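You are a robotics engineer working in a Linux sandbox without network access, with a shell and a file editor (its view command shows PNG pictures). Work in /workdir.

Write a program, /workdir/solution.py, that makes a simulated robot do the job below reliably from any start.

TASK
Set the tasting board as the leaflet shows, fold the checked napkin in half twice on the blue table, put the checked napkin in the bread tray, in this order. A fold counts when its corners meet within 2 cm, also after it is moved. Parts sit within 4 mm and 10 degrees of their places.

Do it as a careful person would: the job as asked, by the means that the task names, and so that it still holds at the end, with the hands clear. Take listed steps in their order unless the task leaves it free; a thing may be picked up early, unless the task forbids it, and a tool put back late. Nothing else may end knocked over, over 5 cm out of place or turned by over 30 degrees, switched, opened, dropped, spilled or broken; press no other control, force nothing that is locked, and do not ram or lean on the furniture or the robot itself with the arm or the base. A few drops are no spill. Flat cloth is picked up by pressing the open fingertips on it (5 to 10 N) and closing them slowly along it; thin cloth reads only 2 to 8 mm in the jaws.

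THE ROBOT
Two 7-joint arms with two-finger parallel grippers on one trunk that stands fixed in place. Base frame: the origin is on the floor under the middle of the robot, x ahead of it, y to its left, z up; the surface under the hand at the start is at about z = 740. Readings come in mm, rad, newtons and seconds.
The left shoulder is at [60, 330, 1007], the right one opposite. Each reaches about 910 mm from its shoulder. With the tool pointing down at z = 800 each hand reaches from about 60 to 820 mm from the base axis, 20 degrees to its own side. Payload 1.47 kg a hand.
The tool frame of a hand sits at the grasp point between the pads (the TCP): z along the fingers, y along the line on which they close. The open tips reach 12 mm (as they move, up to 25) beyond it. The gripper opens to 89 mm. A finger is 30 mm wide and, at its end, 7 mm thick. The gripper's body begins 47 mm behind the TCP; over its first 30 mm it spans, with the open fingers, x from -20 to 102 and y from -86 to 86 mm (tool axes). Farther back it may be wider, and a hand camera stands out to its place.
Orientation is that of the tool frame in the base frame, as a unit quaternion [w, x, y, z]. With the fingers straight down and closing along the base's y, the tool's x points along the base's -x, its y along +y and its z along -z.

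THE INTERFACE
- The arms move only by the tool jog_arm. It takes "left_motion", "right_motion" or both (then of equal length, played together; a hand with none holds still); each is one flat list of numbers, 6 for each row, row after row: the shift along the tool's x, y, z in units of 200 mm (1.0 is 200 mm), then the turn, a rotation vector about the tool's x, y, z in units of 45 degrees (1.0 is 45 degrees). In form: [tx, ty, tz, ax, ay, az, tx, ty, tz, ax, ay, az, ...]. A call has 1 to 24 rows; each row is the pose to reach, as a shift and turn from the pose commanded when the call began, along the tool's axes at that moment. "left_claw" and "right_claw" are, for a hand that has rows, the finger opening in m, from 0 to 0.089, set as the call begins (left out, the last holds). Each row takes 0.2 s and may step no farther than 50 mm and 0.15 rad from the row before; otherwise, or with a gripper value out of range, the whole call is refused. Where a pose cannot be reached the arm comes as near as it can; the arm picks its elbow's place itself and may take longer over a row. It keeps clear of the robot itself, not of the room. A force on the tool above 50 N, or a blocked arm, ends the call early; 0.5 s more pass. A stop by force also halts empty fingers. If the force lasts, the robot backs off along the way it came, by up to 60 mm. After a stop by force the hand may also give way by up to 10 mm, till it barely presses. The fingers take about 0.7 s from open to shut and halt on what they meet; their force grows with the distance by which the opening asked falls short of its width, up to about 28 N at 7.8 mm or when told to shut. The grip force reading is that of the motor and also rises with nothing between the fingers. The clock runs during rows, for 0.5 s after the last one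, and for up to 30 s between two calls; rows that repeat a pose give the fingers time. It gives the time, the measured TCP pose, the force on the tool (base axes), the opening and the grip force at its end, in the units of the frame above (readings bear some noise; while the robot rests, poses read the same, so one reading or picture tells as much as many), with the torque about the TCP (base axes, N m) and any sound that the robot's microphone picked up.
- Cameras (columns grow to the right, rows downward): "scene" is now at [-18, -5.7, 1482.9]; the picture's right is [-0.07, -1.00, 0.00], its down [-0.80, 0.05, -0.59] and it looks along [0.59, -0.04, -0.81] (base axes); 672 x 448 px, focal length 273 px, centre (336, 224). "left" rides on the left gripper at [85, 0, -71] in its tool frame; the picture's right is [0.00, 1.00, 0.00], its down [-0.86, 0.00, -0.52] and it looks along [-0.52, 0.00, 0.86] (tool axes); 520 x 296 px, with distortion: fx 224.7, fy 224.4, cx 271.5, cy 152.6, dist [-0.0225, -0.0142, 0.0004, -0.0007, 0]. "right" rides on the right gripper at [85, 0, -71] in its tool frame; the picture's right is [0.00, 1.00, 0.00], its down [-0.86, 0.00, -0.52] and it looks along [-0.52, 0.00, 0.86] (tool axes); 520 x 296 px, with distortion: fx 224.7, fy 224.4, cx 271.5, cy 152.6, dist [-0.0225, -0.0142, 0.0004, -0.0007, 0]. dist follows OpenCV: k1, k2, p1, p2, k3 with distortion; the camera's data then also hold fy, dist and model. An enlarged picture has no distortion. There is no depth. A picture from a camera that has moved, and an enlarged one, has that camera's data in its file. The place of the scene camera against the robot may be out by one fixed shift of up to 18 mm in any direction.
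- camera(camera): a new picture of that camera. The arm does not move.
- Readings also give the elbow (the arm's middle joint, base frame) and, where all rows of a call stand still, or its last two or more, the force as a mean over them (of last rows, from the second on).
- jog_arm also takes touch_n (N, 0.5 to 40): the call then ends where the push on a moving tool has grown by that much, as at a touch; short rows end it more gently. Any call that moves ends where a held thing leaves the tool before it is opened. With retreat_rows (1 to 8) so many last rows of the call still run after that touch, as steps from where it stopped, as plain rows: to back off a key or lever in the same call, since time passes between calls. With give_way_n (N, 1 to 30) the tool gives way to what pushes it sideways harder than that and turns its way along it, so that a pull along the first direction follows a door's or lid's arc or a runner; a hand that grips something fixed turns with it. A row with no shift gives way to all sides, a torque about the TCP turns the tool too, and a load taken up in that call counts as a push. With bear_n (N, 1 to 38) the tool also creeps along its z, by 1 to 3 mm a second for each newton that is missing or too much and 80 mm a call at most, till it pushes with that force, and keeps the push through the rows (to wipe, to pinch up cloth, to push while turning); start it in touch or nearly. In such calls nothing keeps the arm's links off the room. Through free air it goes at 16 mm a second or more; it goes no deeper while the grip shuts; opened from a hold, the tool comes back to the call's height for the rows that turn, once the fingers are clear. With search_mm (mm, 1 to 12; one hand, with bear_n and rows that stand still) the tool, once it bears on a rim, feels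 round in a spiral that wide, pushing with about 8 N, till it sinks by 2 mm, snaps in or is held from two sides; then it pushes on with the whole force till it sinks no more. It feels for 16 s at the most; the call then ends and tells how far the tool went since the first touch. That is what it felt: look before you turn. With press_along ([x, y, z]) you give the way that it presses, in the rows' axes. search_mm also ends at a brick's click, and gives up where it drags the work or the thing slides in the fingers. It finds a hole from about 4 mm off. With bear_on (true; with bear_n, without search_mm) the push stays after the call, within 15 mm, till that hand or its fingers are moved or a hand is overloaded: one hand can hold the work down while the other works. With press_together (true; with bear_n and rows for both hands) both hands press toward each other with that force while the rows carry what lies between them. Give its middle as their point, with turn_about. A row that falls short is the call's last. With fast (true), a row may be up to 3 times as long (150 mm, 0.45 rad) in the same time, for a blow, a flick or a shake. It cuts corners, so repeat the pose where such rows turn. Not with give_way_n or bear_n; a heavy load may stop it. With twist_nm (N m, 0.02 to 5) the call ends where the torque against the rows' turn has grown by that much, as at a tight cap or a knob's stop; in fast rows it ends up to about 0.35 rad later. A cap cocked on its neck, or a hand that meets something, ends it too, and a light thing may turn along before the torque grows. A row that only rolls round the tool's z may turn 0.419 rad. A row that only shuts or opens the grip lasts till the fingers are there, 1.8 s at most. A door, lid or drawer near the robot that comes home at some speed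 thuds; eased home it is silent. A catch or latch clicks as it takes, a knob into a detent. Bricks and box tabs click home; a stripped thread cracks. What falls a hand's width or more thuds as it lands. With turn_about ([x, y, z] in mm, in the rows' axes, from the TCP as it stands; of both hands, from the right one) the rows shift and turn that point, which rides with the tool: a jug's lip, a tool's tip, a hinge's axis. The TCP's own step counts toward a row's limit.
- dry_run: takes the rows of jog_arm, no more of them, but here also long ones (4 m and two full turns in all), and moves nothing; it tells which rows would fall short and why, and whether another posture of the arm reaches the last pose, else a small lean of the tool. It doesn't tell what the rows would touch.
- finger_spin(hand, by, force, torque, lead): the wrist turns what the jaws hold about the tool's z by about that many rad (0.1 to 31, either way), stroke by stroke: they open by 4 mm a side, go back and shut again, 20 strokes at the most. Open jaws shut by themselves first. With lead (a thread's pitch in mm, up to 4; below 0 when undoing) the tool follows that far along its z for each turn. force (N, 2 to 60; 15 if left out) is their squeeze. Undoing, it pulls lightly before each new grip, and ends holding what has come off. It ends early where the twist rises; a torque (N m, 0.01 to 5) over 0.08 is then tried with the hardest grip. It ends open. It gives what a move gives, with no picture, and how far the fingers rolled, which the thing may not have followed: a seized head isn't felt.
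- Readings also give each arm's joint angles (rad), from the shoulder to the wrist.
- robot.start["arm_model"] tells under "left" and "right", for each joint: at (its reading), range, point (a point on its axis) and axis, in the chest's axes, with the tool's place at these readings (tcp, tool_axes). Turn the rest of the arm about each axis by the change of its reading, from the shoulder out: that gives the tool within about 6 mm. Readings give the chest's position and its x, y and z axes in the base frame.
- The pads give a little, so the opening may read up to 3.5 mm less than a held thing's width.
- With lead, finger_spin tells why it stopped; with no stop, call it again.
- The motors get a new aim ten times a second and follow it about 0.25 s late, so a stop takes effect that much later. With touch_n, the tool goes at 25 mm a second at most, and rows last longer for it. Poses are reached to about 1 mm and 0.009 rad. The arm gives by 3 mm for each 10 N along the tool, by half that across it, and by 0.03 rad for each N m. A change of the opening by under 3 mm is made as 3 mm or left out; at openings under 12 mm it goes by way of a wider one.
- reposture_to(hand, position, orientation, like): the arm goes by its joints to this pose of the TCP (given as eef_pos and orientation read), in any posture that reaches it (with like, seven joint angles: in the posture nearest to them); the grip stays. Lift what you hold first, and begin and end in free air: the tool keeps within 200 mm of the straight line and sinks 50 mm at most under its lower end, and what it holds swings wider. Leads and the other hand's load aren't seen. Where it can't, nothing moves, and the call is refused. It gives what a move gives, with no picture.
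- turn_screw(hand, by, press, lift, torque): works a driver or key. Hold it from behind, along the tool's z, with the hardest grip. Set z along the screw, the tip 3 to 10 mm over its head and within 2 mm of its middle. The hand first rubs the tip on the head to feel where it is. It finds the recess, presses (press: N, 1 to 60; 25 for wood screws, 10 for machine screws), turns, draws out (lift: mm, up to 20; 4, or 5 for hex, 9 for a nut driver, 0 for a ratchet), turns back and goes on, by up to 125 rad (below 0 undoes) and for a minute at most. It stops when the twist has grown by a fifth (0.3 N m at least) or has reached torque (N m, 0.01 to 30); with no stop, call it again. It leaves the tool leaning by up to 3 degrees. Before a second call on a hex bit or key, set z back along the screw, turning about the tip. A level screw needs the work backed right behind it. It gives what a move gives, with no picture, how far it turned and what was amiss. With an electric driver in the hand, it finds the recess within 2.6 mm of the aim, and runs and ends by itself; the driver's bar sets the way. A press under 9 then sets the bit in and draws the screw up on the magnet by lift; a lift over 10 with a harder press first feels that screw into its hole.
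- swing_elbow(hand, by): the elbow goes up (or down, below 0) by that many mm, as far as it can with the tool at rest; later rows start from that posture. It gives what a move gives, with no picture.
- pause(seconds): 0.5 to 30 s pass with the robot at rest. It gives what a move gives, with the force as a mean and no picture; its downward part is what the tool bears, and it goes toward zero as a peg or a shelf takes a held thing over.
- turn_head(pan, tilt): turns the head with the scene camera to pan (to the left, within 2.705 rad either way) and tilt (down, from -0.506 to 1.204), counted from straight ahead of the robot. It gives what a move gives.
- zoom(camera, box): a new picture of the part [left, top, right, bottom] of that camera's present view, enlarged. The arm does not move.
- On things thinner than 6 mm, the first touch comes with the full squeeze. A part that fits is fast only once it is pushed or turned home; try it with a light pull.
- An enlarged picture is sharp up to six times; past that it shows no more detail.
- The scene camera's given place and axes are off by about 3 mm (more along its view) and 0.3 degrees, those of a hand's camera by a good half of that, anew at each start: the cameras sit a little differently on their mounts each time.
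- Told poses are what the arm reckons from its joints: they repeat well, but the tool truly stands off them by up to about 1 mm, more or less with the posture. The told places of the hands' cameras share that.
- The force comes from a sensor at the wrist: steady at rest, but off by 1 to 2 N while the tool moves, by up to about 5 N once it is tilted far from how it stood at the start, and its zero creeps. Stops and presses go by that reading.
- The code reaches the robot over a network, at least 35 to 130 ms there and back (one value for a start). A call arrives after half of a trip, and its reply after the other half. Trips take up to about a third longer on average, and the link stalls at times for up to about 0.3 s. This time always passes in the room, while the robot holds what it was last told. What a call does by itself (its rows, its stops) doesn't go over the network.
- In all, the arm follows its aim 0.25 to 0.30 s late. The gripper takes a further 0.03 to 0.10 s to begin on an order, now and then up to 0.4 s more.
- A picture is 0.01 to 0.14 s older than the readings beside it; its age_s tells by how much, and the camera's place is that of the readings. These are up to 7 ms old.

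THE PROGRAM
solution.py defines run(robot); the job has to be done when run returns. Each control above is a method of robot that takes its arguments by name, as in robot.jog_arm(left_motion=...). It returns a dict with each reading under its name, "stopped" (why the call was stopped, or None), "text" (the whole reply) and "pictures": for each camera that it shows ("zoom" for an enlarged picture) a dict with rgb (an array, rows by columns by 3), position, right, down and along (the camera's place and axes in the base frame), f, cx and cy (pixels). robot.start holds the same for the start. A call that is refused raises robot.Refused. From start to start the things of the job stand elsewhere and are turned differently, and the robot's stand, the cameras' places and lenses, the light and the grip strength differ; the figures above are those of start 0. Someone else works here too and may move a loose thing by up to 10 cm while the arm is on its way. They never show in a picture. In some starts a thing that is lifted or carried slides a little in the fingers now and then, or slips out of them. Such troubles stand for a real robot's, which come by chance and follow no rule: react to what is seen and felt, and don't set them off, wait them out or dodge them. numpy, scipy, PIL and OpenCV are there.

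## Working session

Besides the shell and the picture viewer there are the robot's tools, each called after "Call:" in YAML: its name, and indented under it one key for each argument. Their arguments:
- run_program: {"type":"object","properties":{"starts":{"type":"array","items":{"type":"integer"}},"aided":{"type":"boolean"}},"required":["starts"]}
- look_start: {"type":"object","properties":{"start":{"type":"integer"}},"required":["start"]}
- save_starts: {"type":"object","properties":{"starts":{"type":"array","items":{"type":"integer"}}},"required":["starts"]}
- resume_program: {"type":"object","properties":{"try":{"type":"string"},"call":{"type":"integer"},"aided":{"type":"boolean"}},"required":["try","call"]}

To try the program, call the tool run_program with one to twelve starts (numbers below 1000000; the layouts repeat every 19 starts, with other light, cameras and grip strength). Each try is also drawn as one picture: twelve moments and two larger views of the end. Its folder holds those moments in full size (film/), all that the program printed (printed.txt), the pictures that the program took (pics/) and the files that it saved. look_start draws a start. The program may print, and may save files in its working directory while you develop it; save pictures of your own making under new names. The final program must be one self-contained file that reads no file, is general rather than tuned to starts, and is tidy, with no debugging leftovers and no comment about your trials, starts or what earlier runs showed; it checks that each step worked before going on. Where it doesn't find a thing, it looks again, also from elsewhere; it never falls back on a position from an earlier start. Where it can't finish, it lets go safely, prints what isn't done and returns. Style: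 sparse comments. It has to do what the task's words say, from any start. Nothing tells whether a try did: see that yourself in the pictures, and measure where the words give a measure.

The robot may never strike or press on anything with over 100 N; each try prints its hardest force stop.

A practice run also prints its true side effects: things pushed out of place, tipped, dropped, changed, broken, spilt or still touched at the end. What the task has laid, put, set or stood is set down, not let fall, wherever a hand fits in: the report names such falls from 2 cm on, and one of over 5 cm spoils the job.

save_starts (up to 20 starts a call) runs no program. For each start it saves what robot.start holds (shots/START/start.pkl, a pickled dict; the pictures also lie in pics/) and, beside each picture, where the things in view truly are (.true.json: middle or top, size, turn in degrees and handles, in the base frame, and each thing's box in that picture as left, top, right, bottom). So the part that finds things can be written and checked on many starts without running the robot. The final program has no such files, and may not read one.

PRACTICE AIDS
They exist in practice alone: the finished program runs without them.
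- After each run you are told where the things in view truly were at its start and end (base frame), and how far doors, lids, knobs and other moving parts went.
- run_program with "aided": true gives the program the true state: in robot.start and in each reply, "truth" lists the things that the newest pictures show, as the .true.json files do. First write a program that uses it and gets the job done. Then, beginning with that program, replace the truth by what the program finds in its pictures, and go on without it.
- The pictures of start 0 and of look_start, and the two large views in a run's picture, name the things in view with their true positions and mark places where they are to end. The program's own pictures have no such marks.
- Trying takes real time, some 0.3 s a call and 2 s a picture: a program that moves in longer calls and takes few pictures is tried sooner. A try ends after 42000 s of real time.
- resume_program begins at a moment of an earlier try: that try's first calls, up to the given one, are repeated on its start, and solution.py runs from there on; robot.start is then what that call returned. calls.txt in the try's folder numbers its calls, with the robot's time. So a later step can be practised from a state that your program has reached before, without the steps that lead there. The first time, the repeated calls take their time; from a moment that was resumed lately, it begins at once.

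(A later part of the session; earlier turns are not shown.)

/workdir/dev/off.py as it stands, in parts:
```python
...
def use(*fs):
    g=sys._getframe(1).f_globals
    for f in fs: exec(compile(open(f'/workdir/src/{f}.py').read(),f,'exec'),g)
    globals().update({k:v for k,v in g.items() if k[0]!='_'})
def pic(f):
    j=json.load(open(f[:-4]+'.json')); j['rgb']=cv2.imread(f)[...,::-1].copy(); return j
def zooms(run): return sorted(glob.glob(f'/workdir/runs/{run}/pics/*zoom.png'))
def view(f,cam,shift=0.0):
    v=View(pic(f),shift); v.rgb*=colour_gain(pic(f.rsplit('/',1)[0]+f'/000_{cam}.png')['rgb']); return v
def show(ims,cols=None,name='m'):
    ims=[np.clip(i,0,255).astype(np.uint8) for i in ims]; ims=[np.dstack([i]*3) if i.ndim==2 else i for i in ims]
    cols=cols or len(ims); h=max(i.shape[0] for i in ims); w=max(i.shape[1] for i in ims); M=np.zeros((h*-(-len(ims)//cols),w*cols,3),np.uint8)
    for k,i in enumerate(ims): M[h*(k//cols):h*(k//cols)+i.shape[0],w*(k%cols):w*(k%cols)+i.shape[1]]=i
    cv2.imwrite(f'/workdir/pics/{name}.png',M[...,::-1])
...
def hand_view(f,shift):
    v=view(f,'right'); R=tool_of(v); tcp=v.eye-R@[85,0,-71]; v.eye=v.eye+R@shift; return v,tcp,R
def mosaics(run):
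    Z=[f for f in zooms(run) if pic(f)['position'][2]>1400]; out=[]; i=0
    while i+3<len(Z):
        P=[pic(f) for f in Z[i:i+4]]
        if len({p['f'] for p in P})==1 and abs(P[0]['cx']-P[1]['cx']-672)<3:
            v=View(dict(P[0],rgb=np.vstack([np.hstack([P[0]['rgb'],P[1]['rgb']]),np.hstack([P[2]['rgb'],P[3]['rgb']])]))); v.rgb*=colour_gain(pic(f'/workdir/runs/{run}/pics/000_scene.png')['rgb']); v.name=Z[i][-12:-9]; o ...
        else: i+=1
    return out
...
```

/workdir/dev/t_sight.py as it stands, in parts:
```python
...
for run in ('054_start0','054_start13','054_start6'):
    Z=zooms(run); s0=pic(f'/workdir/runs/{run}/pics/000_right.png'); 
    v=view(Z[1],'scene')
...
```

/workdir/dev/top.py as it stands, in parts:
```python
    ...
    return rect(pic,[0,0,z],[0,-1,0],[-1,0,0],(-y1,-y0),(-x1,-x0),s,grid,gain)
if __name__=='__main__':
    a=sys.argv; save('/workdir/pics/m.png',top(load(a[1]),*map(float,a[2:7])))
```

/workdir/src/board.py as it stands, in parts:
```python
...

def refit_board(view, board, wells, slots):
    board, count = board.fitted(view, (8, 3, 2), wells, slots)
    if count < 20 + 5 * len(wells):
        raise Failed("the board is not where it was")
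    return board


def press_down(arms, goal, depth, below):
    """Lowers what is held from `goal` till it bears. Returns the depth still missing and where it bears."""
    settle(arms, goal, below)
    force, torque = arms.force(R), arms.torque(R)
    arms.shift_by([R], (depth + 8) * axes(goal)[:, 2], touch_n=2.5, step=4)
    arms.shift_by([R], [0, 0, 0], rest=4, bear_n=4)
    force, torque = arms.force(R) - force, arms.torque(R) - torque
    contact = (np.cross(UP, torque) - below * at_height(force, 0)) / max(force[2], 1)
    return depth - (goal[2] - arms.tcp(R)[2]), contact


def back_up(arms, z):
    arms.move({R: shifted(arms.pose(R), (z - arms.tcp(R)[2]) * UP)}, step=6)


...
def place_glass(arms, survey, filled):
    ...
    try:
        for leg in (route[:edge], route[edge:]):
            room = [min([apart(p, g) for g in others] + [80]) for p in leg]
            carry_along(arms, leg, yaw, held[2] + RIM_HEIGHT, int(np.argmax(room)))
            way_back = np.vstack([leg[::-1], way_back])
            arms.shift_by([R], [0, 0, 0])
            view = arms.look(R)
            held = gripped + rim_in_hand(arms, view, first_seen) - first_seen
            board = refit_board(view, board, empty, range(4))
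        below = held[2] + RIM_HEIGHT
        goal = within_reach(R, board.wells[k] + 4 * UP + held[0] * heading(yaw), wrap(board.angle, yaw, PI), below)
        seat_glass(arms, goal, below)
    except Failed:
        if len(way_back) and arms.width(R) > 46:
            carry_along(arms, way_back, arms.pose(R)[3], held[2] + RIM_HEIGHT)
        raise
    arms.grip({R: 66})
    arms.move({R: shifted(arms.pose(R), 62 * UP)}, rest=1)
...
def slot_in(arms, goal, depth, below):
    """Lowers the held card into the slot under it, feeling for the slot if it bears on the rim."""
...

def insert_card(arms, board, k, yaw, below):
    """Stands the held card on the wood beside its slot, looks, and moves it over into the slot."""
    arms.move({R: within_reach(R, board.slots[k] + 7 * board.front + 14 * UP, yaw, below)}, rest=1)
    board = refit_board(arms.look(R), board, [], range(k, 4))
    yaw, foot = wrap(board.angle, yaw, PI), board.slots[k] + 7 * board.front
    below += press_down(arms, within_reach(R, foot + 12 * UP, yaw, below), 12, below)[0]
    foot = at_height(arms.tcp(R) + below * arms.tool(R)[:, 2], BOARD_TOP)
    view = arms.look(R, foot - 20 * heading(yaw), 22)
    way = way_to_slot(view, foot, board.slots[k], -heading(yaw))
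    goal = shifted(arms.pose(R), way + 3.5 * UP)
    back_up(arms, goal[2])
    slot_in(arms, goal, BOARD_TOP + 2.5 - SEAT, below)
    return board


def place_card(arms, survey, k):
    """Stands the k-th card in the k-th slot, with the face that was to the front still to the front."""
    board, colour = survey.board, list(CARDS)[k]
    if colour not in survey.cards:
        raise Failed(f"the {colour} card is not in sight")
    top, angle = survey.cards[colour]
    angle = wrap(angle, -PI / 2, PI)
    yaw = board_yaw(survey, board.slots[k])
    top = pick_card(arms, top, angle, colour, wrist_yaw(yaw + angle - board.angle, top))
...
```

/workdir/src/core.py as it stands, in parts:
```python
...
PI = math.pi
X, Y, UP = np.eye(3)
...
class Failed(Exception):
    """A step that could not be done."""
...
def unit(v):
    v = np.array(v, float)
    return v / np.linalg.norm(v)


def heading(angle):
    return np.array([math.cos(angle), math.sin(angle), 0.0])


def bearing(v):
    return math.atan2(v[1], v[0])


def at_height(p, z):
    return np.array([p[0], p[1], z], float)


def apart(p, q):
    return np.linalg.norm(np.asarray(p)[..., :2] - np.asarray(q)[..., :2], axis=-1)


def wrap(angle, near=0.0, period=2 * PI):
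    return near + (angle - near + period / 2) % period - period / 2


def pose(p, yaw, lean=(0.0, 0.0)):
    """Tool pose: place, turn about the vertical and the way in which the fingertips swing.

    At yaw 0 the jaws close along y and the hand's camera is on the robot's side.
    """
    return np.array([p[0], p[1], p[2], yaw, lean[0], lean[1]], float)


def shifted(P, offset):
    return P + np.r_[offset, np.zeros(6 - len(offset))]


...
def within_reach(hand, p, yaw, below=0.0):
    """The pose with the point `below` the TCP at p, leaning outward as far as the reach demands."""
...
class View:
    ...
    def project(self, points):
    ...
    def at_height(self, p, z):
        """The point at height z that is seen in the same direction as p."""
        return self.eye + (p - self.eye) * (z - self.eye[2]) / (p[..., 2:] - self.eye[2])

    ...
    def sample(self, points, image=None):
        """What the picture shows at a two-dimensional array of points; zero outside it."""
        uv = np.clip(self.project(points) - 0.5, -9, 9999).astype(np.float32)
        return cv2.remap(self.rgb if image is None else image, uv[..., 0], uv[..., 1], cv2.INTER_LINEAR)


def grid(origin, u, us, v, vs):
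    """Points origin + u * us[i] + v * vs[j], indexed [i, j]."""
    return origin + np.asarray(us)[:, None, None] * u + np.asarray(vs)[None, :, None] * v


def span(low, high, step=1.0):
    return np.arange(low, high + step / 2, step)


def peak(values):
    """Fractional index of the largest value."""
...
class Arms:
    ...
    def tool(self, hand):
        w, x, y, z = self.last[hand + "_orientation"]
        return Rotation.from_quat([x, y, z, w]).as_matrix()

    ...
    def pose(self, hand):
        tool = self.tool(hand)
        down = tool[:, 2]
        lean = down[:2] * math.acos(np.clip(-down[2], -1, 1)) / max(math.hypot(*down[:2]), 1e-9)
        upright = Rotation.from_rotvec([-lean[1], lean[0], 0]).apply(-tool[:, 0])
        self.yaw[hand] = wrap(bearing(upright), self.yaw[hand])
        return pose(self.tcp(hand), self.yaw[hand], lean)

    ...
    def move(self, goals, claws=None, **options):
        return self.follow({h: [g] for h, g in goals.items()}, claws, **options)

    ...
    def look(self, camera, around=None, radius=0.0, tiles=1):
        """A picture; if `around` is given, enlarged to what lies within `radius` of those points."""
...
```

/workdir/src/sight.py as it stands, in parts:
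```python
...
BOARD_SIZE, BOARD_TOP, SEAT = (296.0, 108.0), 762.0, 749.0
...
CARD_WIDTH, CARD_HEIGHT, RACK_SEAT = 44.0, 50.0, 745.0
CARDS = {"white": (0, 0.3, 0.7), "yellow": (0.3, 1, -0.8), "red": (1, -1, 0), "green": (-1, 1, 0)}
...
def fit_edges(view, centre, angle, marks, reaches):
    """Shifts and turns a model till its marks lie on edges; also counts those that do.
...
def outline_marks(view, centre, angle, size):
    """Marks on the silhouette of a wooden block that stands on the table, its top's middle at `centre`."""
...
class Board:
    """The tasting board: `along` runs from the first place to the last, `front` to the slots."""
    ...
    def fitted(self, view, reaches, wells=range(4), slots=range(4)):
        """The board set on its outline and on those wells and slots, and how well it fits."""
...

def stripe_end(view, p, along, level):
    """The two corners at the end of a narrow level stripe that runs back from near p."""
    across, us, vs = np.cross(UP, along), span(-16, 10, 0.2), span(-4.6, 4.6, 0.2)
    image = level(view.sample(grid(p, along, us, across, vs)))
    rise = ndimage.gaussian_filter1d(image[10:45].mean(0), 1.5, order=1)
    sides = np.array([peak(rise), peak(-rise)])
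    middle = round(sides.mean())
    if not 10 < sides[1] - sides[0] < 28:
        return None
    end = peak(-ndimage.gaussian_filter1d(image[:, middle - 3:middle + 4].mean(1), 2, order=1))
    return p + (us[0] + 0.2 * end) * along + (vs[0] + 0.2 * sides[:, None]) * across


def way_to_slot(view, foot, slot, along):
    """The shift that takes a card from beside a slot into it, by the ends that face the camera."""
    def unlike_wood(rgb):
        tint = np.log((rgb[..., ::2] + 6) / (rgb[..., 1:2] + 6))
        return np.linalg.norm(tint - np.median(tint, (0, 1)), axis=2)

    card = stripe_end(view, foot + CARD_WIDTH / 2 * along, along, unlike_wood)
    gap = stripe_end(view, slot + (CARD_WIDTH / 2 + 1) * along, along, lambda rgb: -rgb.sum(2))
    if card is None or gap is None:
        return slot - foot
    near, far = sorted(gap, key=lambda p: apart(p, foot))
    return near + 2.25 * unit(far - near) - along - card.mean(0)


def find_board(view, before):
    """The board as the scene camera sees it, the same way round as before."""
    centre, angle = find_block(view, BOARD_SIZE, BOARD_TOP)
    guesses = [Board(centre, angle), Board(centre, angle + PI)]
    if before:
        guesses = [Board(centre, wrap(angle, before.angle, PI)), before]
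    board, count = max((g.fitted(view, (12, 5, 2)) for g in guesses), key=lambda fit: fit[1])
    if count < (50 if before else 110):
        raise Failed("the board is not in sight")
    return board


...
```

Call:
run_program:
  starts: [0,13,3]

```text
start 0: the program ran to its end; ended at 902 s after 768 calls; force stops 0; side effects: none; picture: runs/060_start0/film.png
truly, at the start (base frame, mm): beer tasting board middle [652.0, -414.0, 751.0], turned -76.0 degrees; tasting glass middle [509.0, -237.0, 784.0], turned 14.0 degrees; wheat beer card middle [370.0, -408.0, 770.0], turned -90.0 degrees; tasting glass middle [485.0, -345.0, 784.0], turned -122.0 degrees; pale beer card middle [370.0, -275.0, 770.0], turned -90.0 degrees; tasting glass middle [328.0, -417.0, 784.0], turned -3.0 degrees; amber beer card middle [370.0, -474.0, 770.0], turned -90.0 degrees; tasting glass middle [508.0, -478.0, 784.0], turned 24.0 degrees; hoppy beer card middle [370.0, -342.0, 770.0], turned -90.0 degrees; checked napkin middle [516.0, 5.0, 740.0], its own corners [[325.0, 186.0, 741.0], [338.0, -176.0, 741.0], [698.0, -170.0, 741.0], [685.0, 193.0, 741.0]], 100% lying open; blue table top [645.0, -30.0, 740.0], turned -90.0 degrees; bread tray top [602.0, 366.0, 745.0], turned -98.0 degrees; leaflet middle [867.0, -378.0, 873.0], turned -86.0 degrees
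truly, at the end (base frame, mm): beer tasting board middle [655.0, -414.0, 751.0], turned -77.0 degrees; tasting glass middle [664.0, -374.0, 793.0], turned -16.0 degrees; wheat beer card middle [593.0, -317.0, 774.0], turned -77.0 degrees; tasting glass middle [649.0, -305.0, 793.0], turned -122.0 degrees; pale beer card middle [608.0, -387.0, 774.0], turned -77.0 degrees; tasting glass middle [694.0, -515.0, 793.0], turned 87.0 degrees; amber beer card middle [370.0, -474.0, 770.0], turned -91.0 degrees; tasting glass middle [678.0, -445.0, 793.0], turned 24.0 degrees; hoppy beer card middle [370.0, -342.0, 770.0], turned -90.0 degrees; checked napkin middle [516.0, 5.0, 740.0], its own corners [[325.0, 186.0, 741.0], [338.0, -176.0, 741.0], [698.0, -170.0, 741.0], [685.0, 193.0, 741.0]], 100% lying open; blue table top [645.0, -30.0, 740.0], turned -90.0 degrees; bread tray top [602.0, 366.0, 745.0], turned -98.0 degrees; domed lid middle [530.0, 835.0, 748.0], turned -90.0 degrees
the glass is not where it was; trying again
.....<0.0,0.0>[5.1 46,20][12.2 9,27][12.0 6,-16][11.7 7,-13][11.9 2,3][11.7 9,-30][11.7 -20,9][11.5 -10,-14][11.7 19,-17].the card does not go into its slot; trying again
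.<0.7,-0.8>..<2.5,-0.6>..<1.9,-0.2>[11.6 -18,56][11.3 9,31][11.5 -12,24][11.2 -7,35][11.3 16,-6][11.2 -4,-18][11.2 -3,3][11.1 -2,13][11.0 -17,15][2.6 14,10]the card does not go into its slot; trying again
.<2.1,-0.6>[11.7 -8,-3][11.7 9,18][11.7 0,8][11.5 1,20][11.4 -9,30][11.6 -13,-9][11.3 12,10][11.3 -2,10][11.3 9,11].the card does not go into its slot; trying again
.<1.2,-0.7>[11.9 -2,-16][11.9 2,7][11.9 21,0][11.7 2,13][11.5 1,-2][11.7 -1,-32][11.4 4,2][11.6 -6,-12][11.6 -1,24][10.4 -10,-28].the card does not go into its slot; trying again
.<0.9,-0.9>[11.8 -15,-3][11.9 -16,1][12.0 4,-21][11.4 -17,-6][11.7 3,27][11.7 -16,22][11.7 -6,-12][11.5 17,17][11.4 9,-17][10.5 10,-26][10.4 3,-4][10.1 -3,-13][10.1 -1,-13][10.1 49,14][10.0 -6,-13].the card does not go into its slot; giving up
FAILED the card does not go into its slot
[134, 104, 154, 132, 121, 107, 108, 97, 47, 51, 57, 32, 34, 35, 32]

start 13: the program ran to its end; ended at 426 s after 321 calls; force stops 0; side effects: none; picture: runs/060_start13/film.png
truly, at the start (base frame, mm): beer tasting board middle [720.0, -357.0, 751.0], turned 90.0 degrees; tasting glass middle [601.0, -241.0, 784.0], turned 94.0 degrees; wheat beer card middle [420.0, -308.0, 770.0], turned -90.0 degrees; tasting glass middle [556.0, -419.0, 784.0], turned 150.0 degrees; pale beer card middle [420.0, -175.0, 770.0], turned -90.0 degrees; tasting glass middle [369.0, -139.0, 784.0], turned 109.0 degrees; amber beer card middle [420.0, -374.0, 770.0], turned -90.0 degrees; tasting glass middle [541.0, -335.0, 784.0], turned 166.0 degrees; hoppy beer card middle [420.0, -242.0, 770.0], turned -90.0 degrees; checked napkin middle [585.0, 50.0, 740.0], its own corners [[402.0, 240.0, 741.0], [399.0, -123.0, 741.0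], [759.0, -133.0, 741.0], [762.0, 230.0, 741.0]], 100% lying open; blue table top [695.0, 70.0, 740.0], turned -90.0 degrees; bread tray top [612.0, 435.0, 745.0], turned -103.0 degrees
truly, at the end (base frame, mm): beer tasting board middle [720.0, -357.0, 751.0], turned 90.0 degrees; tasting glass middle [703.0, -250.0, 793.0], turned 94.0 degrees; wheat beer card middle [761.0, -466.0, 774.0], turned 90.0 degrees; tasting glass middle [703.0, -393.0, 793.0], turned 150.0 degrees; pale beer card middle [783.0, -213.0, 756.0], turned 93.0 degrees; tasting glass middle [705.0, -464.0, 793.0], turned 99.0 degrees; amber beer card middle [420.0, -374.0, 770.0], turned -90.0 degrees; tasting glass middle [704.0, -321.0, 793.0], turned 166.0 degrees; hoppy beer card middle [420.0, -242.0, 770.0], turned -90.0 degrees; checked napkin middle [585.0, 50.0, 740.0], its own corners [[402.0, 240.0, 741.0], [399.0, -123.0, 741.0], [759.0, -133.0, 741.0], [762.0, 230.0, 741.0]], 100% lying open; blue table top [695.0, 70.0, 740.0], turned -90.0 degrees; bread tray top [612.0, 435.0, 745.0], turned -103.0 degrees; leaflet middle [901.0, -295.0, 873.0], turned -87.0 degrees; bread tray middle [612.0, 435.0, 755.0], turned -103.0 degrees
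.rim [-0.1 -0.2  3. ]...[6.6 18,8]<0.0,0.0>[11.6 -20,-28][11.6 6,-16].an arm was stopped: stopped in row 20 (right hand): the held thing left the tool; the commanded pose is now the measured one; trying again
[-13.9 -5,-1]<4.7,0.5>[13.7 -48,24][13.5 -59,24][13.7 -47,0][13.5 -29,-32][13.5 -65,-26][13.2 -68,-29][13.2 -48,-3][13.6 -34,-2][13.9 -70,25][-15.4 42,-18]the card does not go into its slot; trying again
the right arm does not reach [ 301. -568.  955.]; trying again
the right arm does not reach [ 301. -568.  956.]; giving up
FAILED the right arm does not reach [ 301. -568.  956.]
[115, 107, 145, 132, 117, 107, 84, 90, 83, 78]

start 3: the program ran to its end; ended at 468 s after 359 calls; force stops 0; side effects: none; picture: runs/060_start3/film.png
truly, at the start (base frame, mm): beer tasting board middle [560.0, -363.0, 751.0], turned 84.0 degrees; tasting glass middle [421.0, -231.0, 784.0], turned -117.0 degrees; wheat beer card middle [320.0, -408.0, 770.0], turned -90.0 degrees; tasting glass middle [411.0, -433.0, 784.0], turned 49.0 degrees; pale beer card middle [320.0, -276.0, 770.0], turned -90.0 degrees; tasting glass middle [495.0, -581.0, 784.0], turned -148.0 degrees; amber beer card middle [320.0, -474.0, 770.0], turned -90.0 degrees; tasting glass middle [243.0, -188.0, 784.0], turned 128.0 degrees; hoppy beer card middle [320.0, -342.0, 770.0], turned -90.0 degrees; checked napkin middle [515.0, -3.0, 740.0], its own corners [[330.0, 184.0, 741.0], [331.0, -179.0, 741.0], [691.0, -184.0, 741.0], [690.0, 179.0, 741.0]], 100% lying open; blue table top [595.0, -30.0, 740.0], turned -90.0 degrees; bread tray top [434.0, 385.0, 745.0], turned -77.0 degrees; bread tray middle [434.0, 385.0, 755.0], turned -77.0 degrees; leaflet middle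 [802.0, -252.0, 873.0], turned -92.0 degrees
truly, at the end (base frame, mm): beer tasting board middle [559.0, -363.0, 751.0], turned 84.0 degrees; tasting glass middle [554.0, -252.0, 793.0], turned -118.0 degrees; wheat beer card middle [588.0, -474.0, 774.0], turned 84.0 degrees; tasting glass middle [531.0, -467.0, 793.0], turned 49.0 degrees; pale beer card middle [596.0, -403.0, 774.0], turned 84.0 degrees; tasting glass middle [539.0, -395.0, 793.0], turned -148.0 degrees; amber beer card middle [604.0, -331.0, 774.0], turned 84.0 degrees; tasting glass middle [546.0, -324.0, 793.0], turned 128.0 degrees; hoppy beer card middle [611.0, -259.0, 774.0], turned 83.0 degrees; checked napkin middle [515.0, -3.0, 740.0], its own corners [[330.0, 184.0, 741.0], [331.0, -179.0, 741.0], [691.0, -184.0, 741.0], [690.0, 179.0, 741.0]], 100% lying open; blue table top [595.0, -30.0, 740.0], turned -90.0 degrees; bread tray top [434.0, 385.0, 745.0], turned -77.0 degrees; bread tray middle [434.0, 385.0, 755.0], turned -77.0 degrees; domed lid middle [480.0, 835.0, 748.0], turned -90.0 degrees; strawberry tiramisu cup middle [480.0, 925.0, 770.0], turned -50.0 degrees; domed lid middle [570.0, 835.0, 748.0], turned -90.0 degrees
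the board is not where it was; trying again
the board is not where it was; trying again
the board is not where it was; trying again
.....<0.7,0.6>..<-2.8,-0.1>..<-2.5,0.4>..<1.0,0.7>[2.5 46,10]DONE
[38, 38, 37, 170, 138, 118, 136, 45, 162, 154, 129, 63, 52, 68, 44]
```

```bash
cd /workdir && cat > dev/t6.py <<'E'
import sys; sys.path.insert(0,'dev')
from off import *
use('core','cloth','sight')
def closeups(run):
    A=sorted(glob.glob(f'runs/{run}/pics/*.png')); out=[]
    for a,b in zip(A,A[1:]):
        if a.endswith('right.png') and b.endswith('zoom.png') and pic(b)['position'][2]<905: out.append((a,b))
    return out
if __name__=='__main__':
    ims=[]
    for run in sys.argv[1:]:
        for a,b in closeups(run):
            v=view(b,'right'); print(b[-12:-9],v.eye.round(1),end='; '); im=(v.rgb*1.4)[:,130:390].copy(); cv2.putText(im,b[-12:-9],(2,14),0,0.5,(255,255,0)); ims.append(im)
    show(ims,6)
E
python3 dev/t6.py 060_start0 060_start13 060_start3
```

```text
195 [ 563.1 -239.4  889.5]; 301 [ 561.9 -237.9  889.2]; 342 [ 579.7 -309.1  888.8]; 384 [ 604.  -376.6  890.4]; 492 [ 603.3 -377.9  889.8]; 595 [ 605.7 -376.7  889.8]; 704 [ 601.1 -376.   890. ]; 187 [ 760.9 -380.   895.2]; 276 [ 765.3 -309.7  875.2]; 256 [ 604.6 -392.4  890.4]; 303 [ 613.  -318.5  891.1]; 346 [ 619.4 -245.7  890.1]; 390 [ 627.8 -178.6  890.9]; 
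```

View /workdir/pics/m.png

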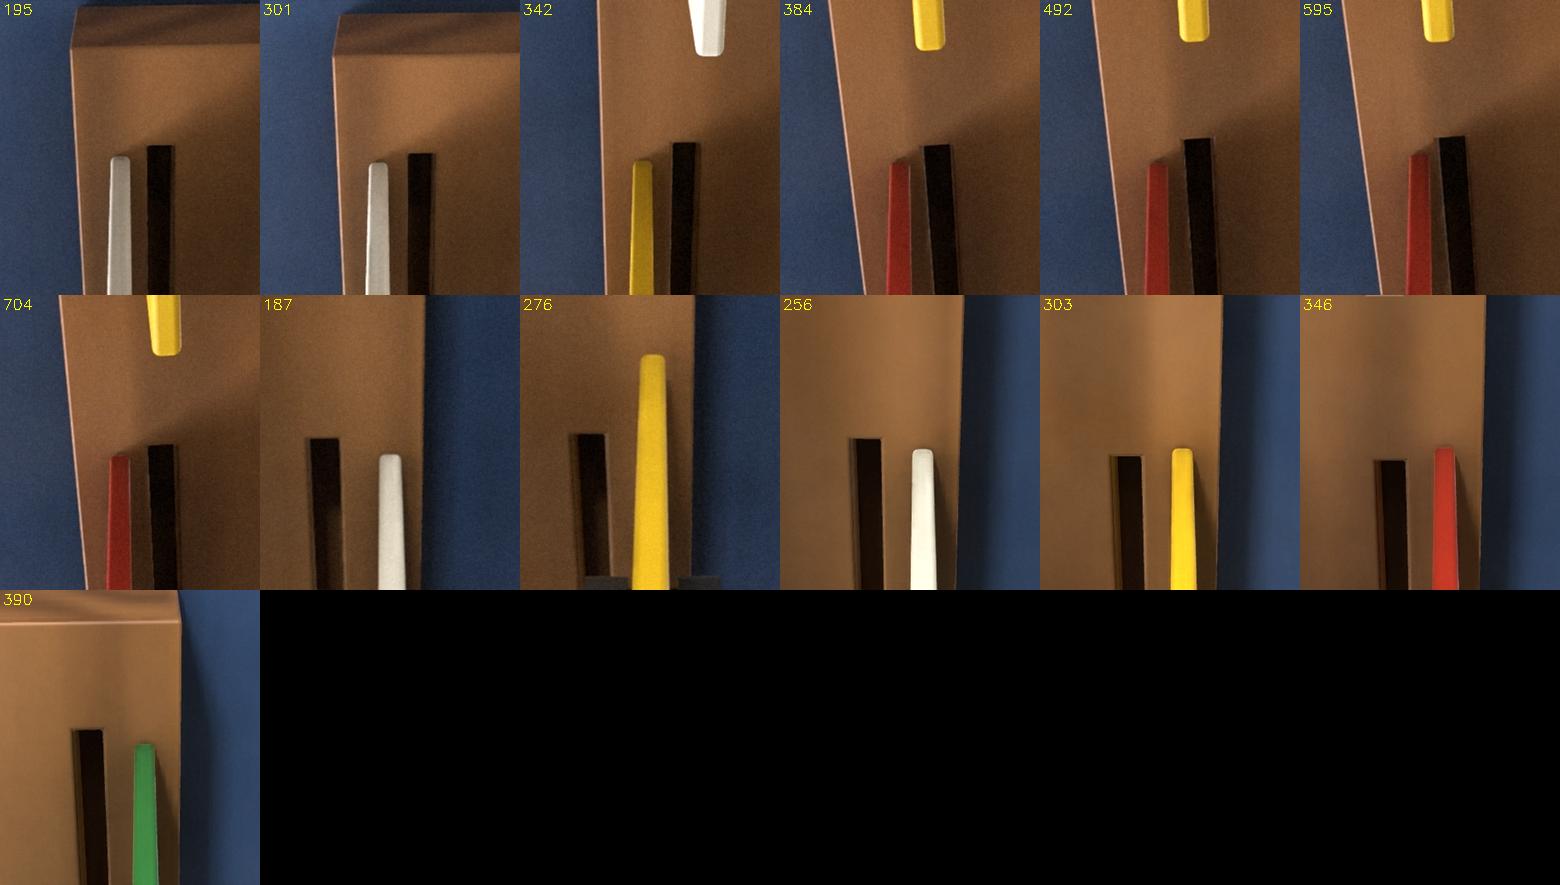

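```bash
cd /workdir && cat > dev/t7.py <<'E'
import sys; sys.path.insert(0,'dev')
from off import *
use('core','cloth','sight')
def overlay(f,B,wells,slots,shift):
    v,tcp,R=hand_view(f,shift); im=cv2.resize(np.clip(v.rgb*1.4,0,255),None,fx=1.5,fy=1.5)
    F,n=B.fitted(v,(8,3,2),wells,slots); print(f[-13:],n,(F.centre-B.centre).round(1),round(math.degrees(F.angle-B.angle),1))
    for b,c in ((B,(0,255,0)),(F,(255,0,255))):
        m=outline_marks(v,b.centre,b.angle,BOARD_SIZE); P=b.centre+Rotation.from_rotvec(b.angle*UP).apply([x[0] for x in m])
        P=list(P)+[w+23.5*heading(a) for w in b.wells for a in span(0,6.1,.4)]+[s+u*b.along for s in b.slots for u in (-23,0,23)]
        for p in v.project(P)*1.5: 
            if abs(p).max()<2000: cv2.circle(im,tuple(p.round().astype(int).tolist()),1,c,-1)
    return im
if __name__=='__main__':
    A=sorted(glob.glob('runs/060_start3/pics/*right.png')); print([a[-13:-10] for a in A]); C=sorted(glob.glob('runs/060_start0/pics/*right.png')); print([a[-13:-10] for a in C])
    B3=Board(np.array([560,-363,762.]),math.radians(84)); B0=Board(np.array([655,-414,762.]),math.radians(-77))
    show([overlay(A[3],B3,range(4),range(4),np.zeros(3)),overlay(A[-2],B3,[],range(2,4),np.zeros(3)),overlay(C[-4],B0,[],range(2,4),np.zeros(3)),overlay(C[-7],B0,[],range(0,4),np.zeros(3))],2)
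E
python3 dev/t7.py
```

```text
['000', '018', '033', '037', '059', '062', '084', '087', '109', '112', '116', '141', '144', '148', '172', '176', '179', '206', '210', '214', '248', '295', '338', '383']
['000', '017', '045', '049', '052', '078', '081', '085', '110', '115', '118', '144', '150', '153', '188', '297', '335', '376', '485', '589', '697']
037_right.png 37 [-1.6  1.   0. ] 0.9
338_right.png 45 [0.1 1.4 0. ] 0.4
376_right.png 50 [-1.5  1.   0. ] 0.2
188_right.png 51 [-3.9  1.2  0. ] 1.1
```

View /workdir/pics/m.png

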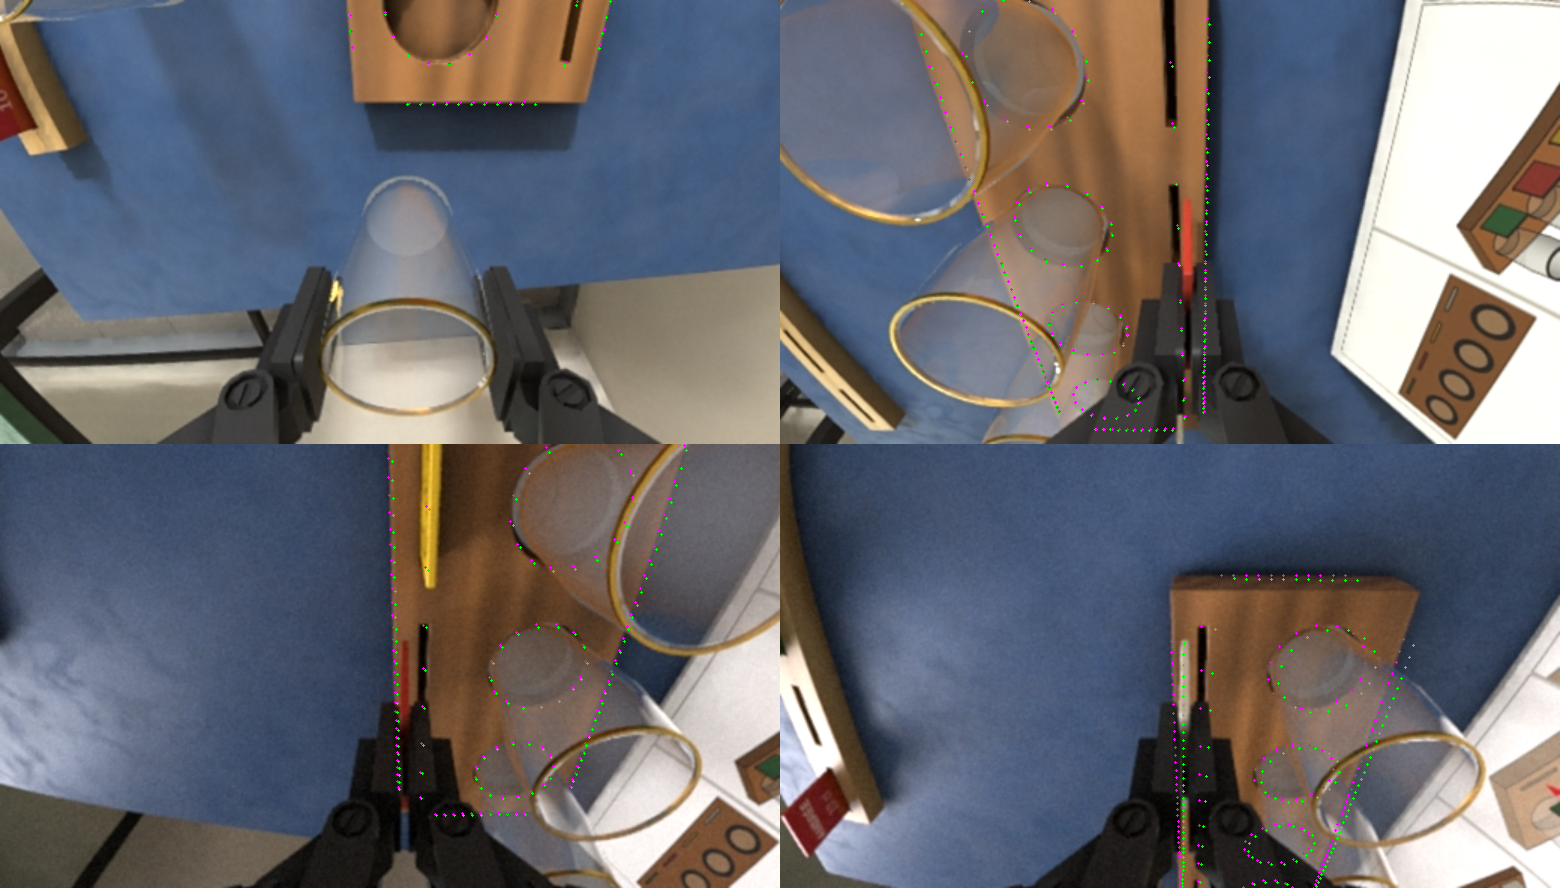

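```bash
cd /workdir
python3 - <<'E'
p='src/sight.py'; s=open(p).read()
i=s.index("def way_to_slot("); j=s.index("def find_board(")
s=s[:i]+'''def card_to_slot(view, foot, outward, board, k):
    """The shift and turn that take a card, which stands on the wood beside a slot, over that slot.

    Both are measured at their ends that face the camera; `outward` points that way along the card.
    """
    def unlike_wood(rgb):
        tint = np.log((rgb[..., ::2] + 6) / (rgb[..., 1:2] + 6))
        return np.linalg.norm(tint - np.median(tint, (0, 1)), axis=2)

    front = [([u, -BOARD_SIZE[1] / 2, 0], -Y, [-0.5, 0, 0.5]) for u in span(-144, 144, 1.5)]
    board = Board(*fit_edges(view, board.centre, board.angle, front, (6, 2))[:2])
    turn = wrap(board.angle - bearing(outward), 0, PI)
    along = heading(bearing(outward) + turn)
    card = stripe_end(view, foot + CARD_WIDTH / 2 * outward, outward, unlike_wood)
    gap = stripe_end(view, board.slots[k] + 23 * along, along, lambda rgb: -rgb.sum(2))
    if card is None or gap is None:
        raise Failed("the card is not beside its slot")
    slot = max(gap, key=lambda p: p @ board.front) - 2.25 * board.front - 23 * along
    return slot - card.mean(0) + CARD_WIDTH / 2 * outward, turn


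'''+s[j:]
open(p,'w').write(s)
p='src/board.py'; s=open(p).read()
i=s.index("def refit_board("); j=s.index("def press_down(")
s=s[:i]+'''def refit_board(arms, view, board, wells, slots):
    """The board by the part of the hand's picture that lies above the fingers; None if it is not there."""
    view.rgb = view.rgb[:int(view.project(arms.tcp(R) + arms.tool(R) @ [15, 0, 25])[1])]
    board, count = board.fitted(view, (8, 3, 2), wells, slots)
    return board if count >= 20 else None


'''+s[j:]
s=s.replace('''            board = refit_board(view, board, empty, range(4))
        below =''','''            seen = refit_board(arms, view, board, empty, range(4))
            board = seen or board
        if not seen:
            raise Failed("the board is not where it was")
        below =''')
i=s.index("def insert_card("); j=s.index("def place_card(")
s=s[:i]+'''def insert_card(arms, board, k, yaw, below):
    """Stands the held card on the wood beside its slot, looks, and moves it over into the slot."""
    arms.move({R: within_reach(R, board.slots[k] + 7 * board.front + 14 * UP, yaw, below)}, rest=1)
    board = refit_board(arms, arms.look(R), board, [], range(k, 4)) or board
    beside = within_reach(R, board.slots[k] + 7 * board.front + 12 * UP, wrap(board.angle, yaw, PI), below)
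    below += press_down(arms, beside, 12, below)[0]
    foot, outward = at_height(arms.tcp(R) + below * arms.tool(R)[:, 2], BOARD_TOP), -heading(arms.pose(R)[3])
    try:
        shift, turn = card_to_slot(arms.look(R, foot + 22 * outward, 22), foot, outward, board, k)
        goal = shifted(arms.pose(R), np.r_[shift + 3.5 * UP, turn])
    finally:
        back_up(arms, arms.tcp(R)[2] + 3.5)
    slot_in(arms, goal, BOARD_TOP + 2.5 - SEAT, below)
    return board


'''+s[j:]
open(p,'w').write(s)
E
cat > /tmp/t.py <<'E'
import sys; sys.path.insert(0,'dev')
from t6 import *
np.set_printoptions(precision=1,suppress=True)
for run,B in (('060_start0',Board(np.array([655,-414,762.]),math.radians(-77))),('060_start3',Board(np.array([559.5,-363,762.]),math.radians(84))),('060_start13',Board(np.array([720,-357,762.]),math.radians(90)))):
    for a,b in closeups(run):
        w,tcp,R=hand_view(a,np.zeros(3)); k=int(np.argmin([apart(tcp,s) for s in B.slots])); w.rgb=w.rgb[:int(w.project(tcp+R@[15,0,25])[1])]
        F,n=Board(B.centre+[2,-2,0],B.angle+0.01).fitted(w,(8,3,2),[],range(k,4))
        v,tcp,R=hand_view(b,np.zeros(3)); foot=tcp+R[:,2]*(762-tcp[2])/R[2,2]
        try: sh,t=card_to_slot(v,foot,unit(at_height(R[:,0],0)),F,k)
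        except Failed as e: print(b[-12:-9],e); continue
        print(b[-12:-9],k,n,(F.slots[k]-B.slots[k])[:2],round(math.degrees(F.angle-B.angle),1),'|',round(sh@B.along,1),round(sh@B.front,1),'angle',round(math.degrees(wrap(bearing(R[:,0])+t-B.angle,0,PI)),2))
E
python3 /tmp/t.py
```

```text
195 0 26 [-5.3 -0.6] 1.8 | -1.0 -7.3 angle 0.68
301 0 33 [-5.6 -0.9] 1.5 | -0.8 -7.6 angle 0.81
342 1 30 [-2.4 -4. ] 0.4 | -2.6 -6.9 angle 0.41
384 2 37 [-1.8  0.7] -0.3 | -1.4 -8.1 angle -0.08
492 2 38 [-1.8  1. ] -0.2 | -2.7 -8.4 angle -0.06
595 2 37 [-1.8  1. ] -0.2 | -1.4 -7.5 angle -0.06
704 2 31 [-0.3 -4.5] -0.2 | -0.5 -8.1 angle -0.08
256 0 50 [ 0.8 -0.1] 0.6 | 0.6 -8.8 angle -0.14
303 1 51 [-0.5 -0.3] 0.4 | -2.2 -8.4 angle -0.45
346 2 52 [ 0.2 -0.3] 0.4 | -3.0 -8.4 angle -0.41
390 3 30 [ 0.  -0.7] -1.0 | 1.7 -8.5 angle -0.54
187 the card is not beside its slot
276 1 75 [-0.4  0.9] 0.3 | 4.9 -8.1 angle 0.23
```

```bash
cd /workdir && cat > /tmp/t.py <<'E'
import sys; sys.path.insert(0,'dev')
from t6 import *
np.set_printoptions(precision=2,suppress=True)
for run,B in (('060_start0',Board(np.array([655,-414,762.]),math.radians(-77))),('060_start3',Board(np.array([559.5,-363,762.]),math.radians(84))),('060_start13',Board(np.array([720,-357,762.]),math.radians(90)))):
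    for a,b in closeups(run):
        v,tcp,R=hand_view(b,np.zeros(3)); k=int(np.argmin([apart(tcp,s) for s in B.slots]))
        front = [([u, -54, 0], -Y, [-0.5, 0, 0.5]) for u in span(-144, 144, 1.5)]
        c,an,n=fit_edges(v,B.centre,B.angle,front,(6,2)); F=Board(c,an); al=heading(wrap(an,bearing(R[:,0]),PI))
        vs=span(-5,5,.1); pr=v.sample(grid(F.slots[k],al,span(12,18,.5),F.front,vs)).sum(2).mean(0); d=ndimage.gaussian_filter1d(pr,2,order=1)
        print(b[-12:-9],n,'near edge',round(peak(d)*.1-5,2),'far',round(peak(-d)*.1-5,2), pr[::8].astype(int))
E
python3 /tmp/t.py
```

```text
195 27 near edge 2.28 far -1.6 [105 107 106 104  59  14  12  14  17  41  99  95  90]
301 26 near edge 2.26 far -1.58 [121 120 121 117  66  17  18  20  23  47 115 106 102]
342 35 near edge 2.29 far -1.36 [92 92 96 88 58 12 16 16 16 33 96 86 87]
384 32 near edge 2.11 far -1.83 [90 87 86 73 27 13 14 13 17 90 80 78 84]
492 33 near edge 2.23 far -1.73 [91 92 88 74 54 15 15 13 14 39 79 75 76]
595 32 near edge 2.02 far -1.91 [ 88  87  85  69  17  16  15  13  17 110  75  79 101]
704 33 near edge 2.31 far -1.62 [87 89 86 70 59 13 13 15 15 23 83 75 78]
256 32 near edge 2.06 far -1.71 [177 178 179 107  79  25  26  27  28 215 192 190 187]
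303 32 near edge 2.09 far -2.86 [177 177 175  89  78  27  31  32  31 201 184 183 185]
346 32 near edge 2.13 far -2.83 [156 153 148  63  68  23  26  24  25 134 145 143 147]
390 28 near edge 2.09 far -2.78 [201 195 190  86  66  21  24  23  24 158 143 143 143]
187 30 near edge 2.34 far -1.7 [147 148 152 137  84  26  25  31  35  60 162 157 153]
276 28 near edge 2.42 far -1.24 [136 138 138 127  87  21  22  27  34  39 152 141 145]
```

```bash
cd /workdir && python3 - <<'E'
p='src/sight.py'; s=open(p).read()
i=s.index("def stripe_end("); j=s.index("def find_board(")
s=s[:i]+'''def stripe_end(view, p, along, mix, play):
    """The end of a level stripe of card thickness that runs back from near p, within `play` to the side."""
    across, us, vs = np.cross(UP, along), span(-16, 10, 0.2), span(-play - 2.6, play + 2.6, 0.2)
    level = np.log(view.sample(grid(p, along, us, across, vs)) + 20) @ mix
    rise = ndimage.gaussian_filter1d(level[10:45].mean(0), 2, order=1)
    side = 13 + peak(rise[5:-21] - rise[21:-5])
    fall = -ndimage.gaussian_filter1d(level[:, round(side) - 3:round(side) + 4].mean(1), 2, order=1)
    if fall.max() < 0.02:
        raise Failed("the card is not beside its slot")
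    return p + (us[0] + 0.2 * peak(fall)) * along + (vs[0] + 0.2 * side) * across


def card_to_slot(view, foot, outward, board, k):
    """The shift and turn that take a card, which stands on the wood beside its slot, over that slot.

    Both are measured at their ends that face the camera; `outward` points that way along the card.
    """
    front = [([u, -BOARD_SIZE[1] / 2, 0], -Y, [-0.5, 0, 0.5]) for u in span(-144, 144, 1.5)]
    board = Board(*fit_edges(view, board.centre, board.angle, front, (6, 2))[:2])
    turn = wrap(board.angle - bearing(outward), 0, PI)
    along = heading(bearing(outward) + turn)
    card = stripe_end(view, foot + CARD_WIDTH / 2 * outward, outward, list(CARDS.values())[k], 3)
    slot = stripe_end(view, board.slots[k] + 23 * along, along, [-0.5, -0.5, 0], 0)
    return (slot - 23 * along) - (card - CARD_WIDTH / 2 * outward), turn


'''+s[j:]
open(p,'w').write(s)
E
cat > /tmp/t.py <<'E'
import sys; sys.path.insert(0,'dev')
from t6 import *
np.set_printoptions(precision=1,suppress=True)
for run,B in (('060_start0',Board(np.array([655,-414,762.]),math.radians(-77))),('060_start3',Board(np.array([559.5,-363,762.]),math.radians(84))),('060_start13',Board(np.array([720,-357,762.]),math.radians(90)))):
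    for a,b in closeups(run):
        v,tcp,R=hand_view(b,np.zeros(3)); k=int(np.argmin([apart(tcp,s) for s in B.slots])); foot=tcp+R[:,2]*(762-tcp[2])/R[2,2]
        try: sh,t=card_to_slot(v,foot,unit(at_height(R[:,0],0)),B,k)
        except Failed as e: print(b[-12:-9],e); continue
        print(b[-12:-9],k,round(sh@B.along,1),round(sh@B.front,1),'angle',round(math.degrees(wrap(bearing(R[:,0])+t-B.angle,0,PI)),2),end=' | ')
E
python3 /tmp/t.py
```

```text
195 0 -1.1 -7.4 angle 0.7 | 301 0 -0.8 -7.7 angle 0.82 | 342 1 -2.5 -7.4 angle 0.42 | 384 2 -1.3 -8.0 angle -0.08 | 492 2 -2.6 -8.3 angle -0.07 | 595 2 -1.4 -7.2 angle -0.09 | 704 2 -0.4 -8.2 angle -0.08 | 256 0 0.6 -8.6 angle -0.12 | 303 1 -2.2 -8.4 angle -0.44 | 346 2 -3.0 -8.2 angle -0.42 | 390 3 1.6 -8.3 angle -0.54 | 187 0 1.6 -9.6 angle 0.19 | 276 the card is not beside its slot
```

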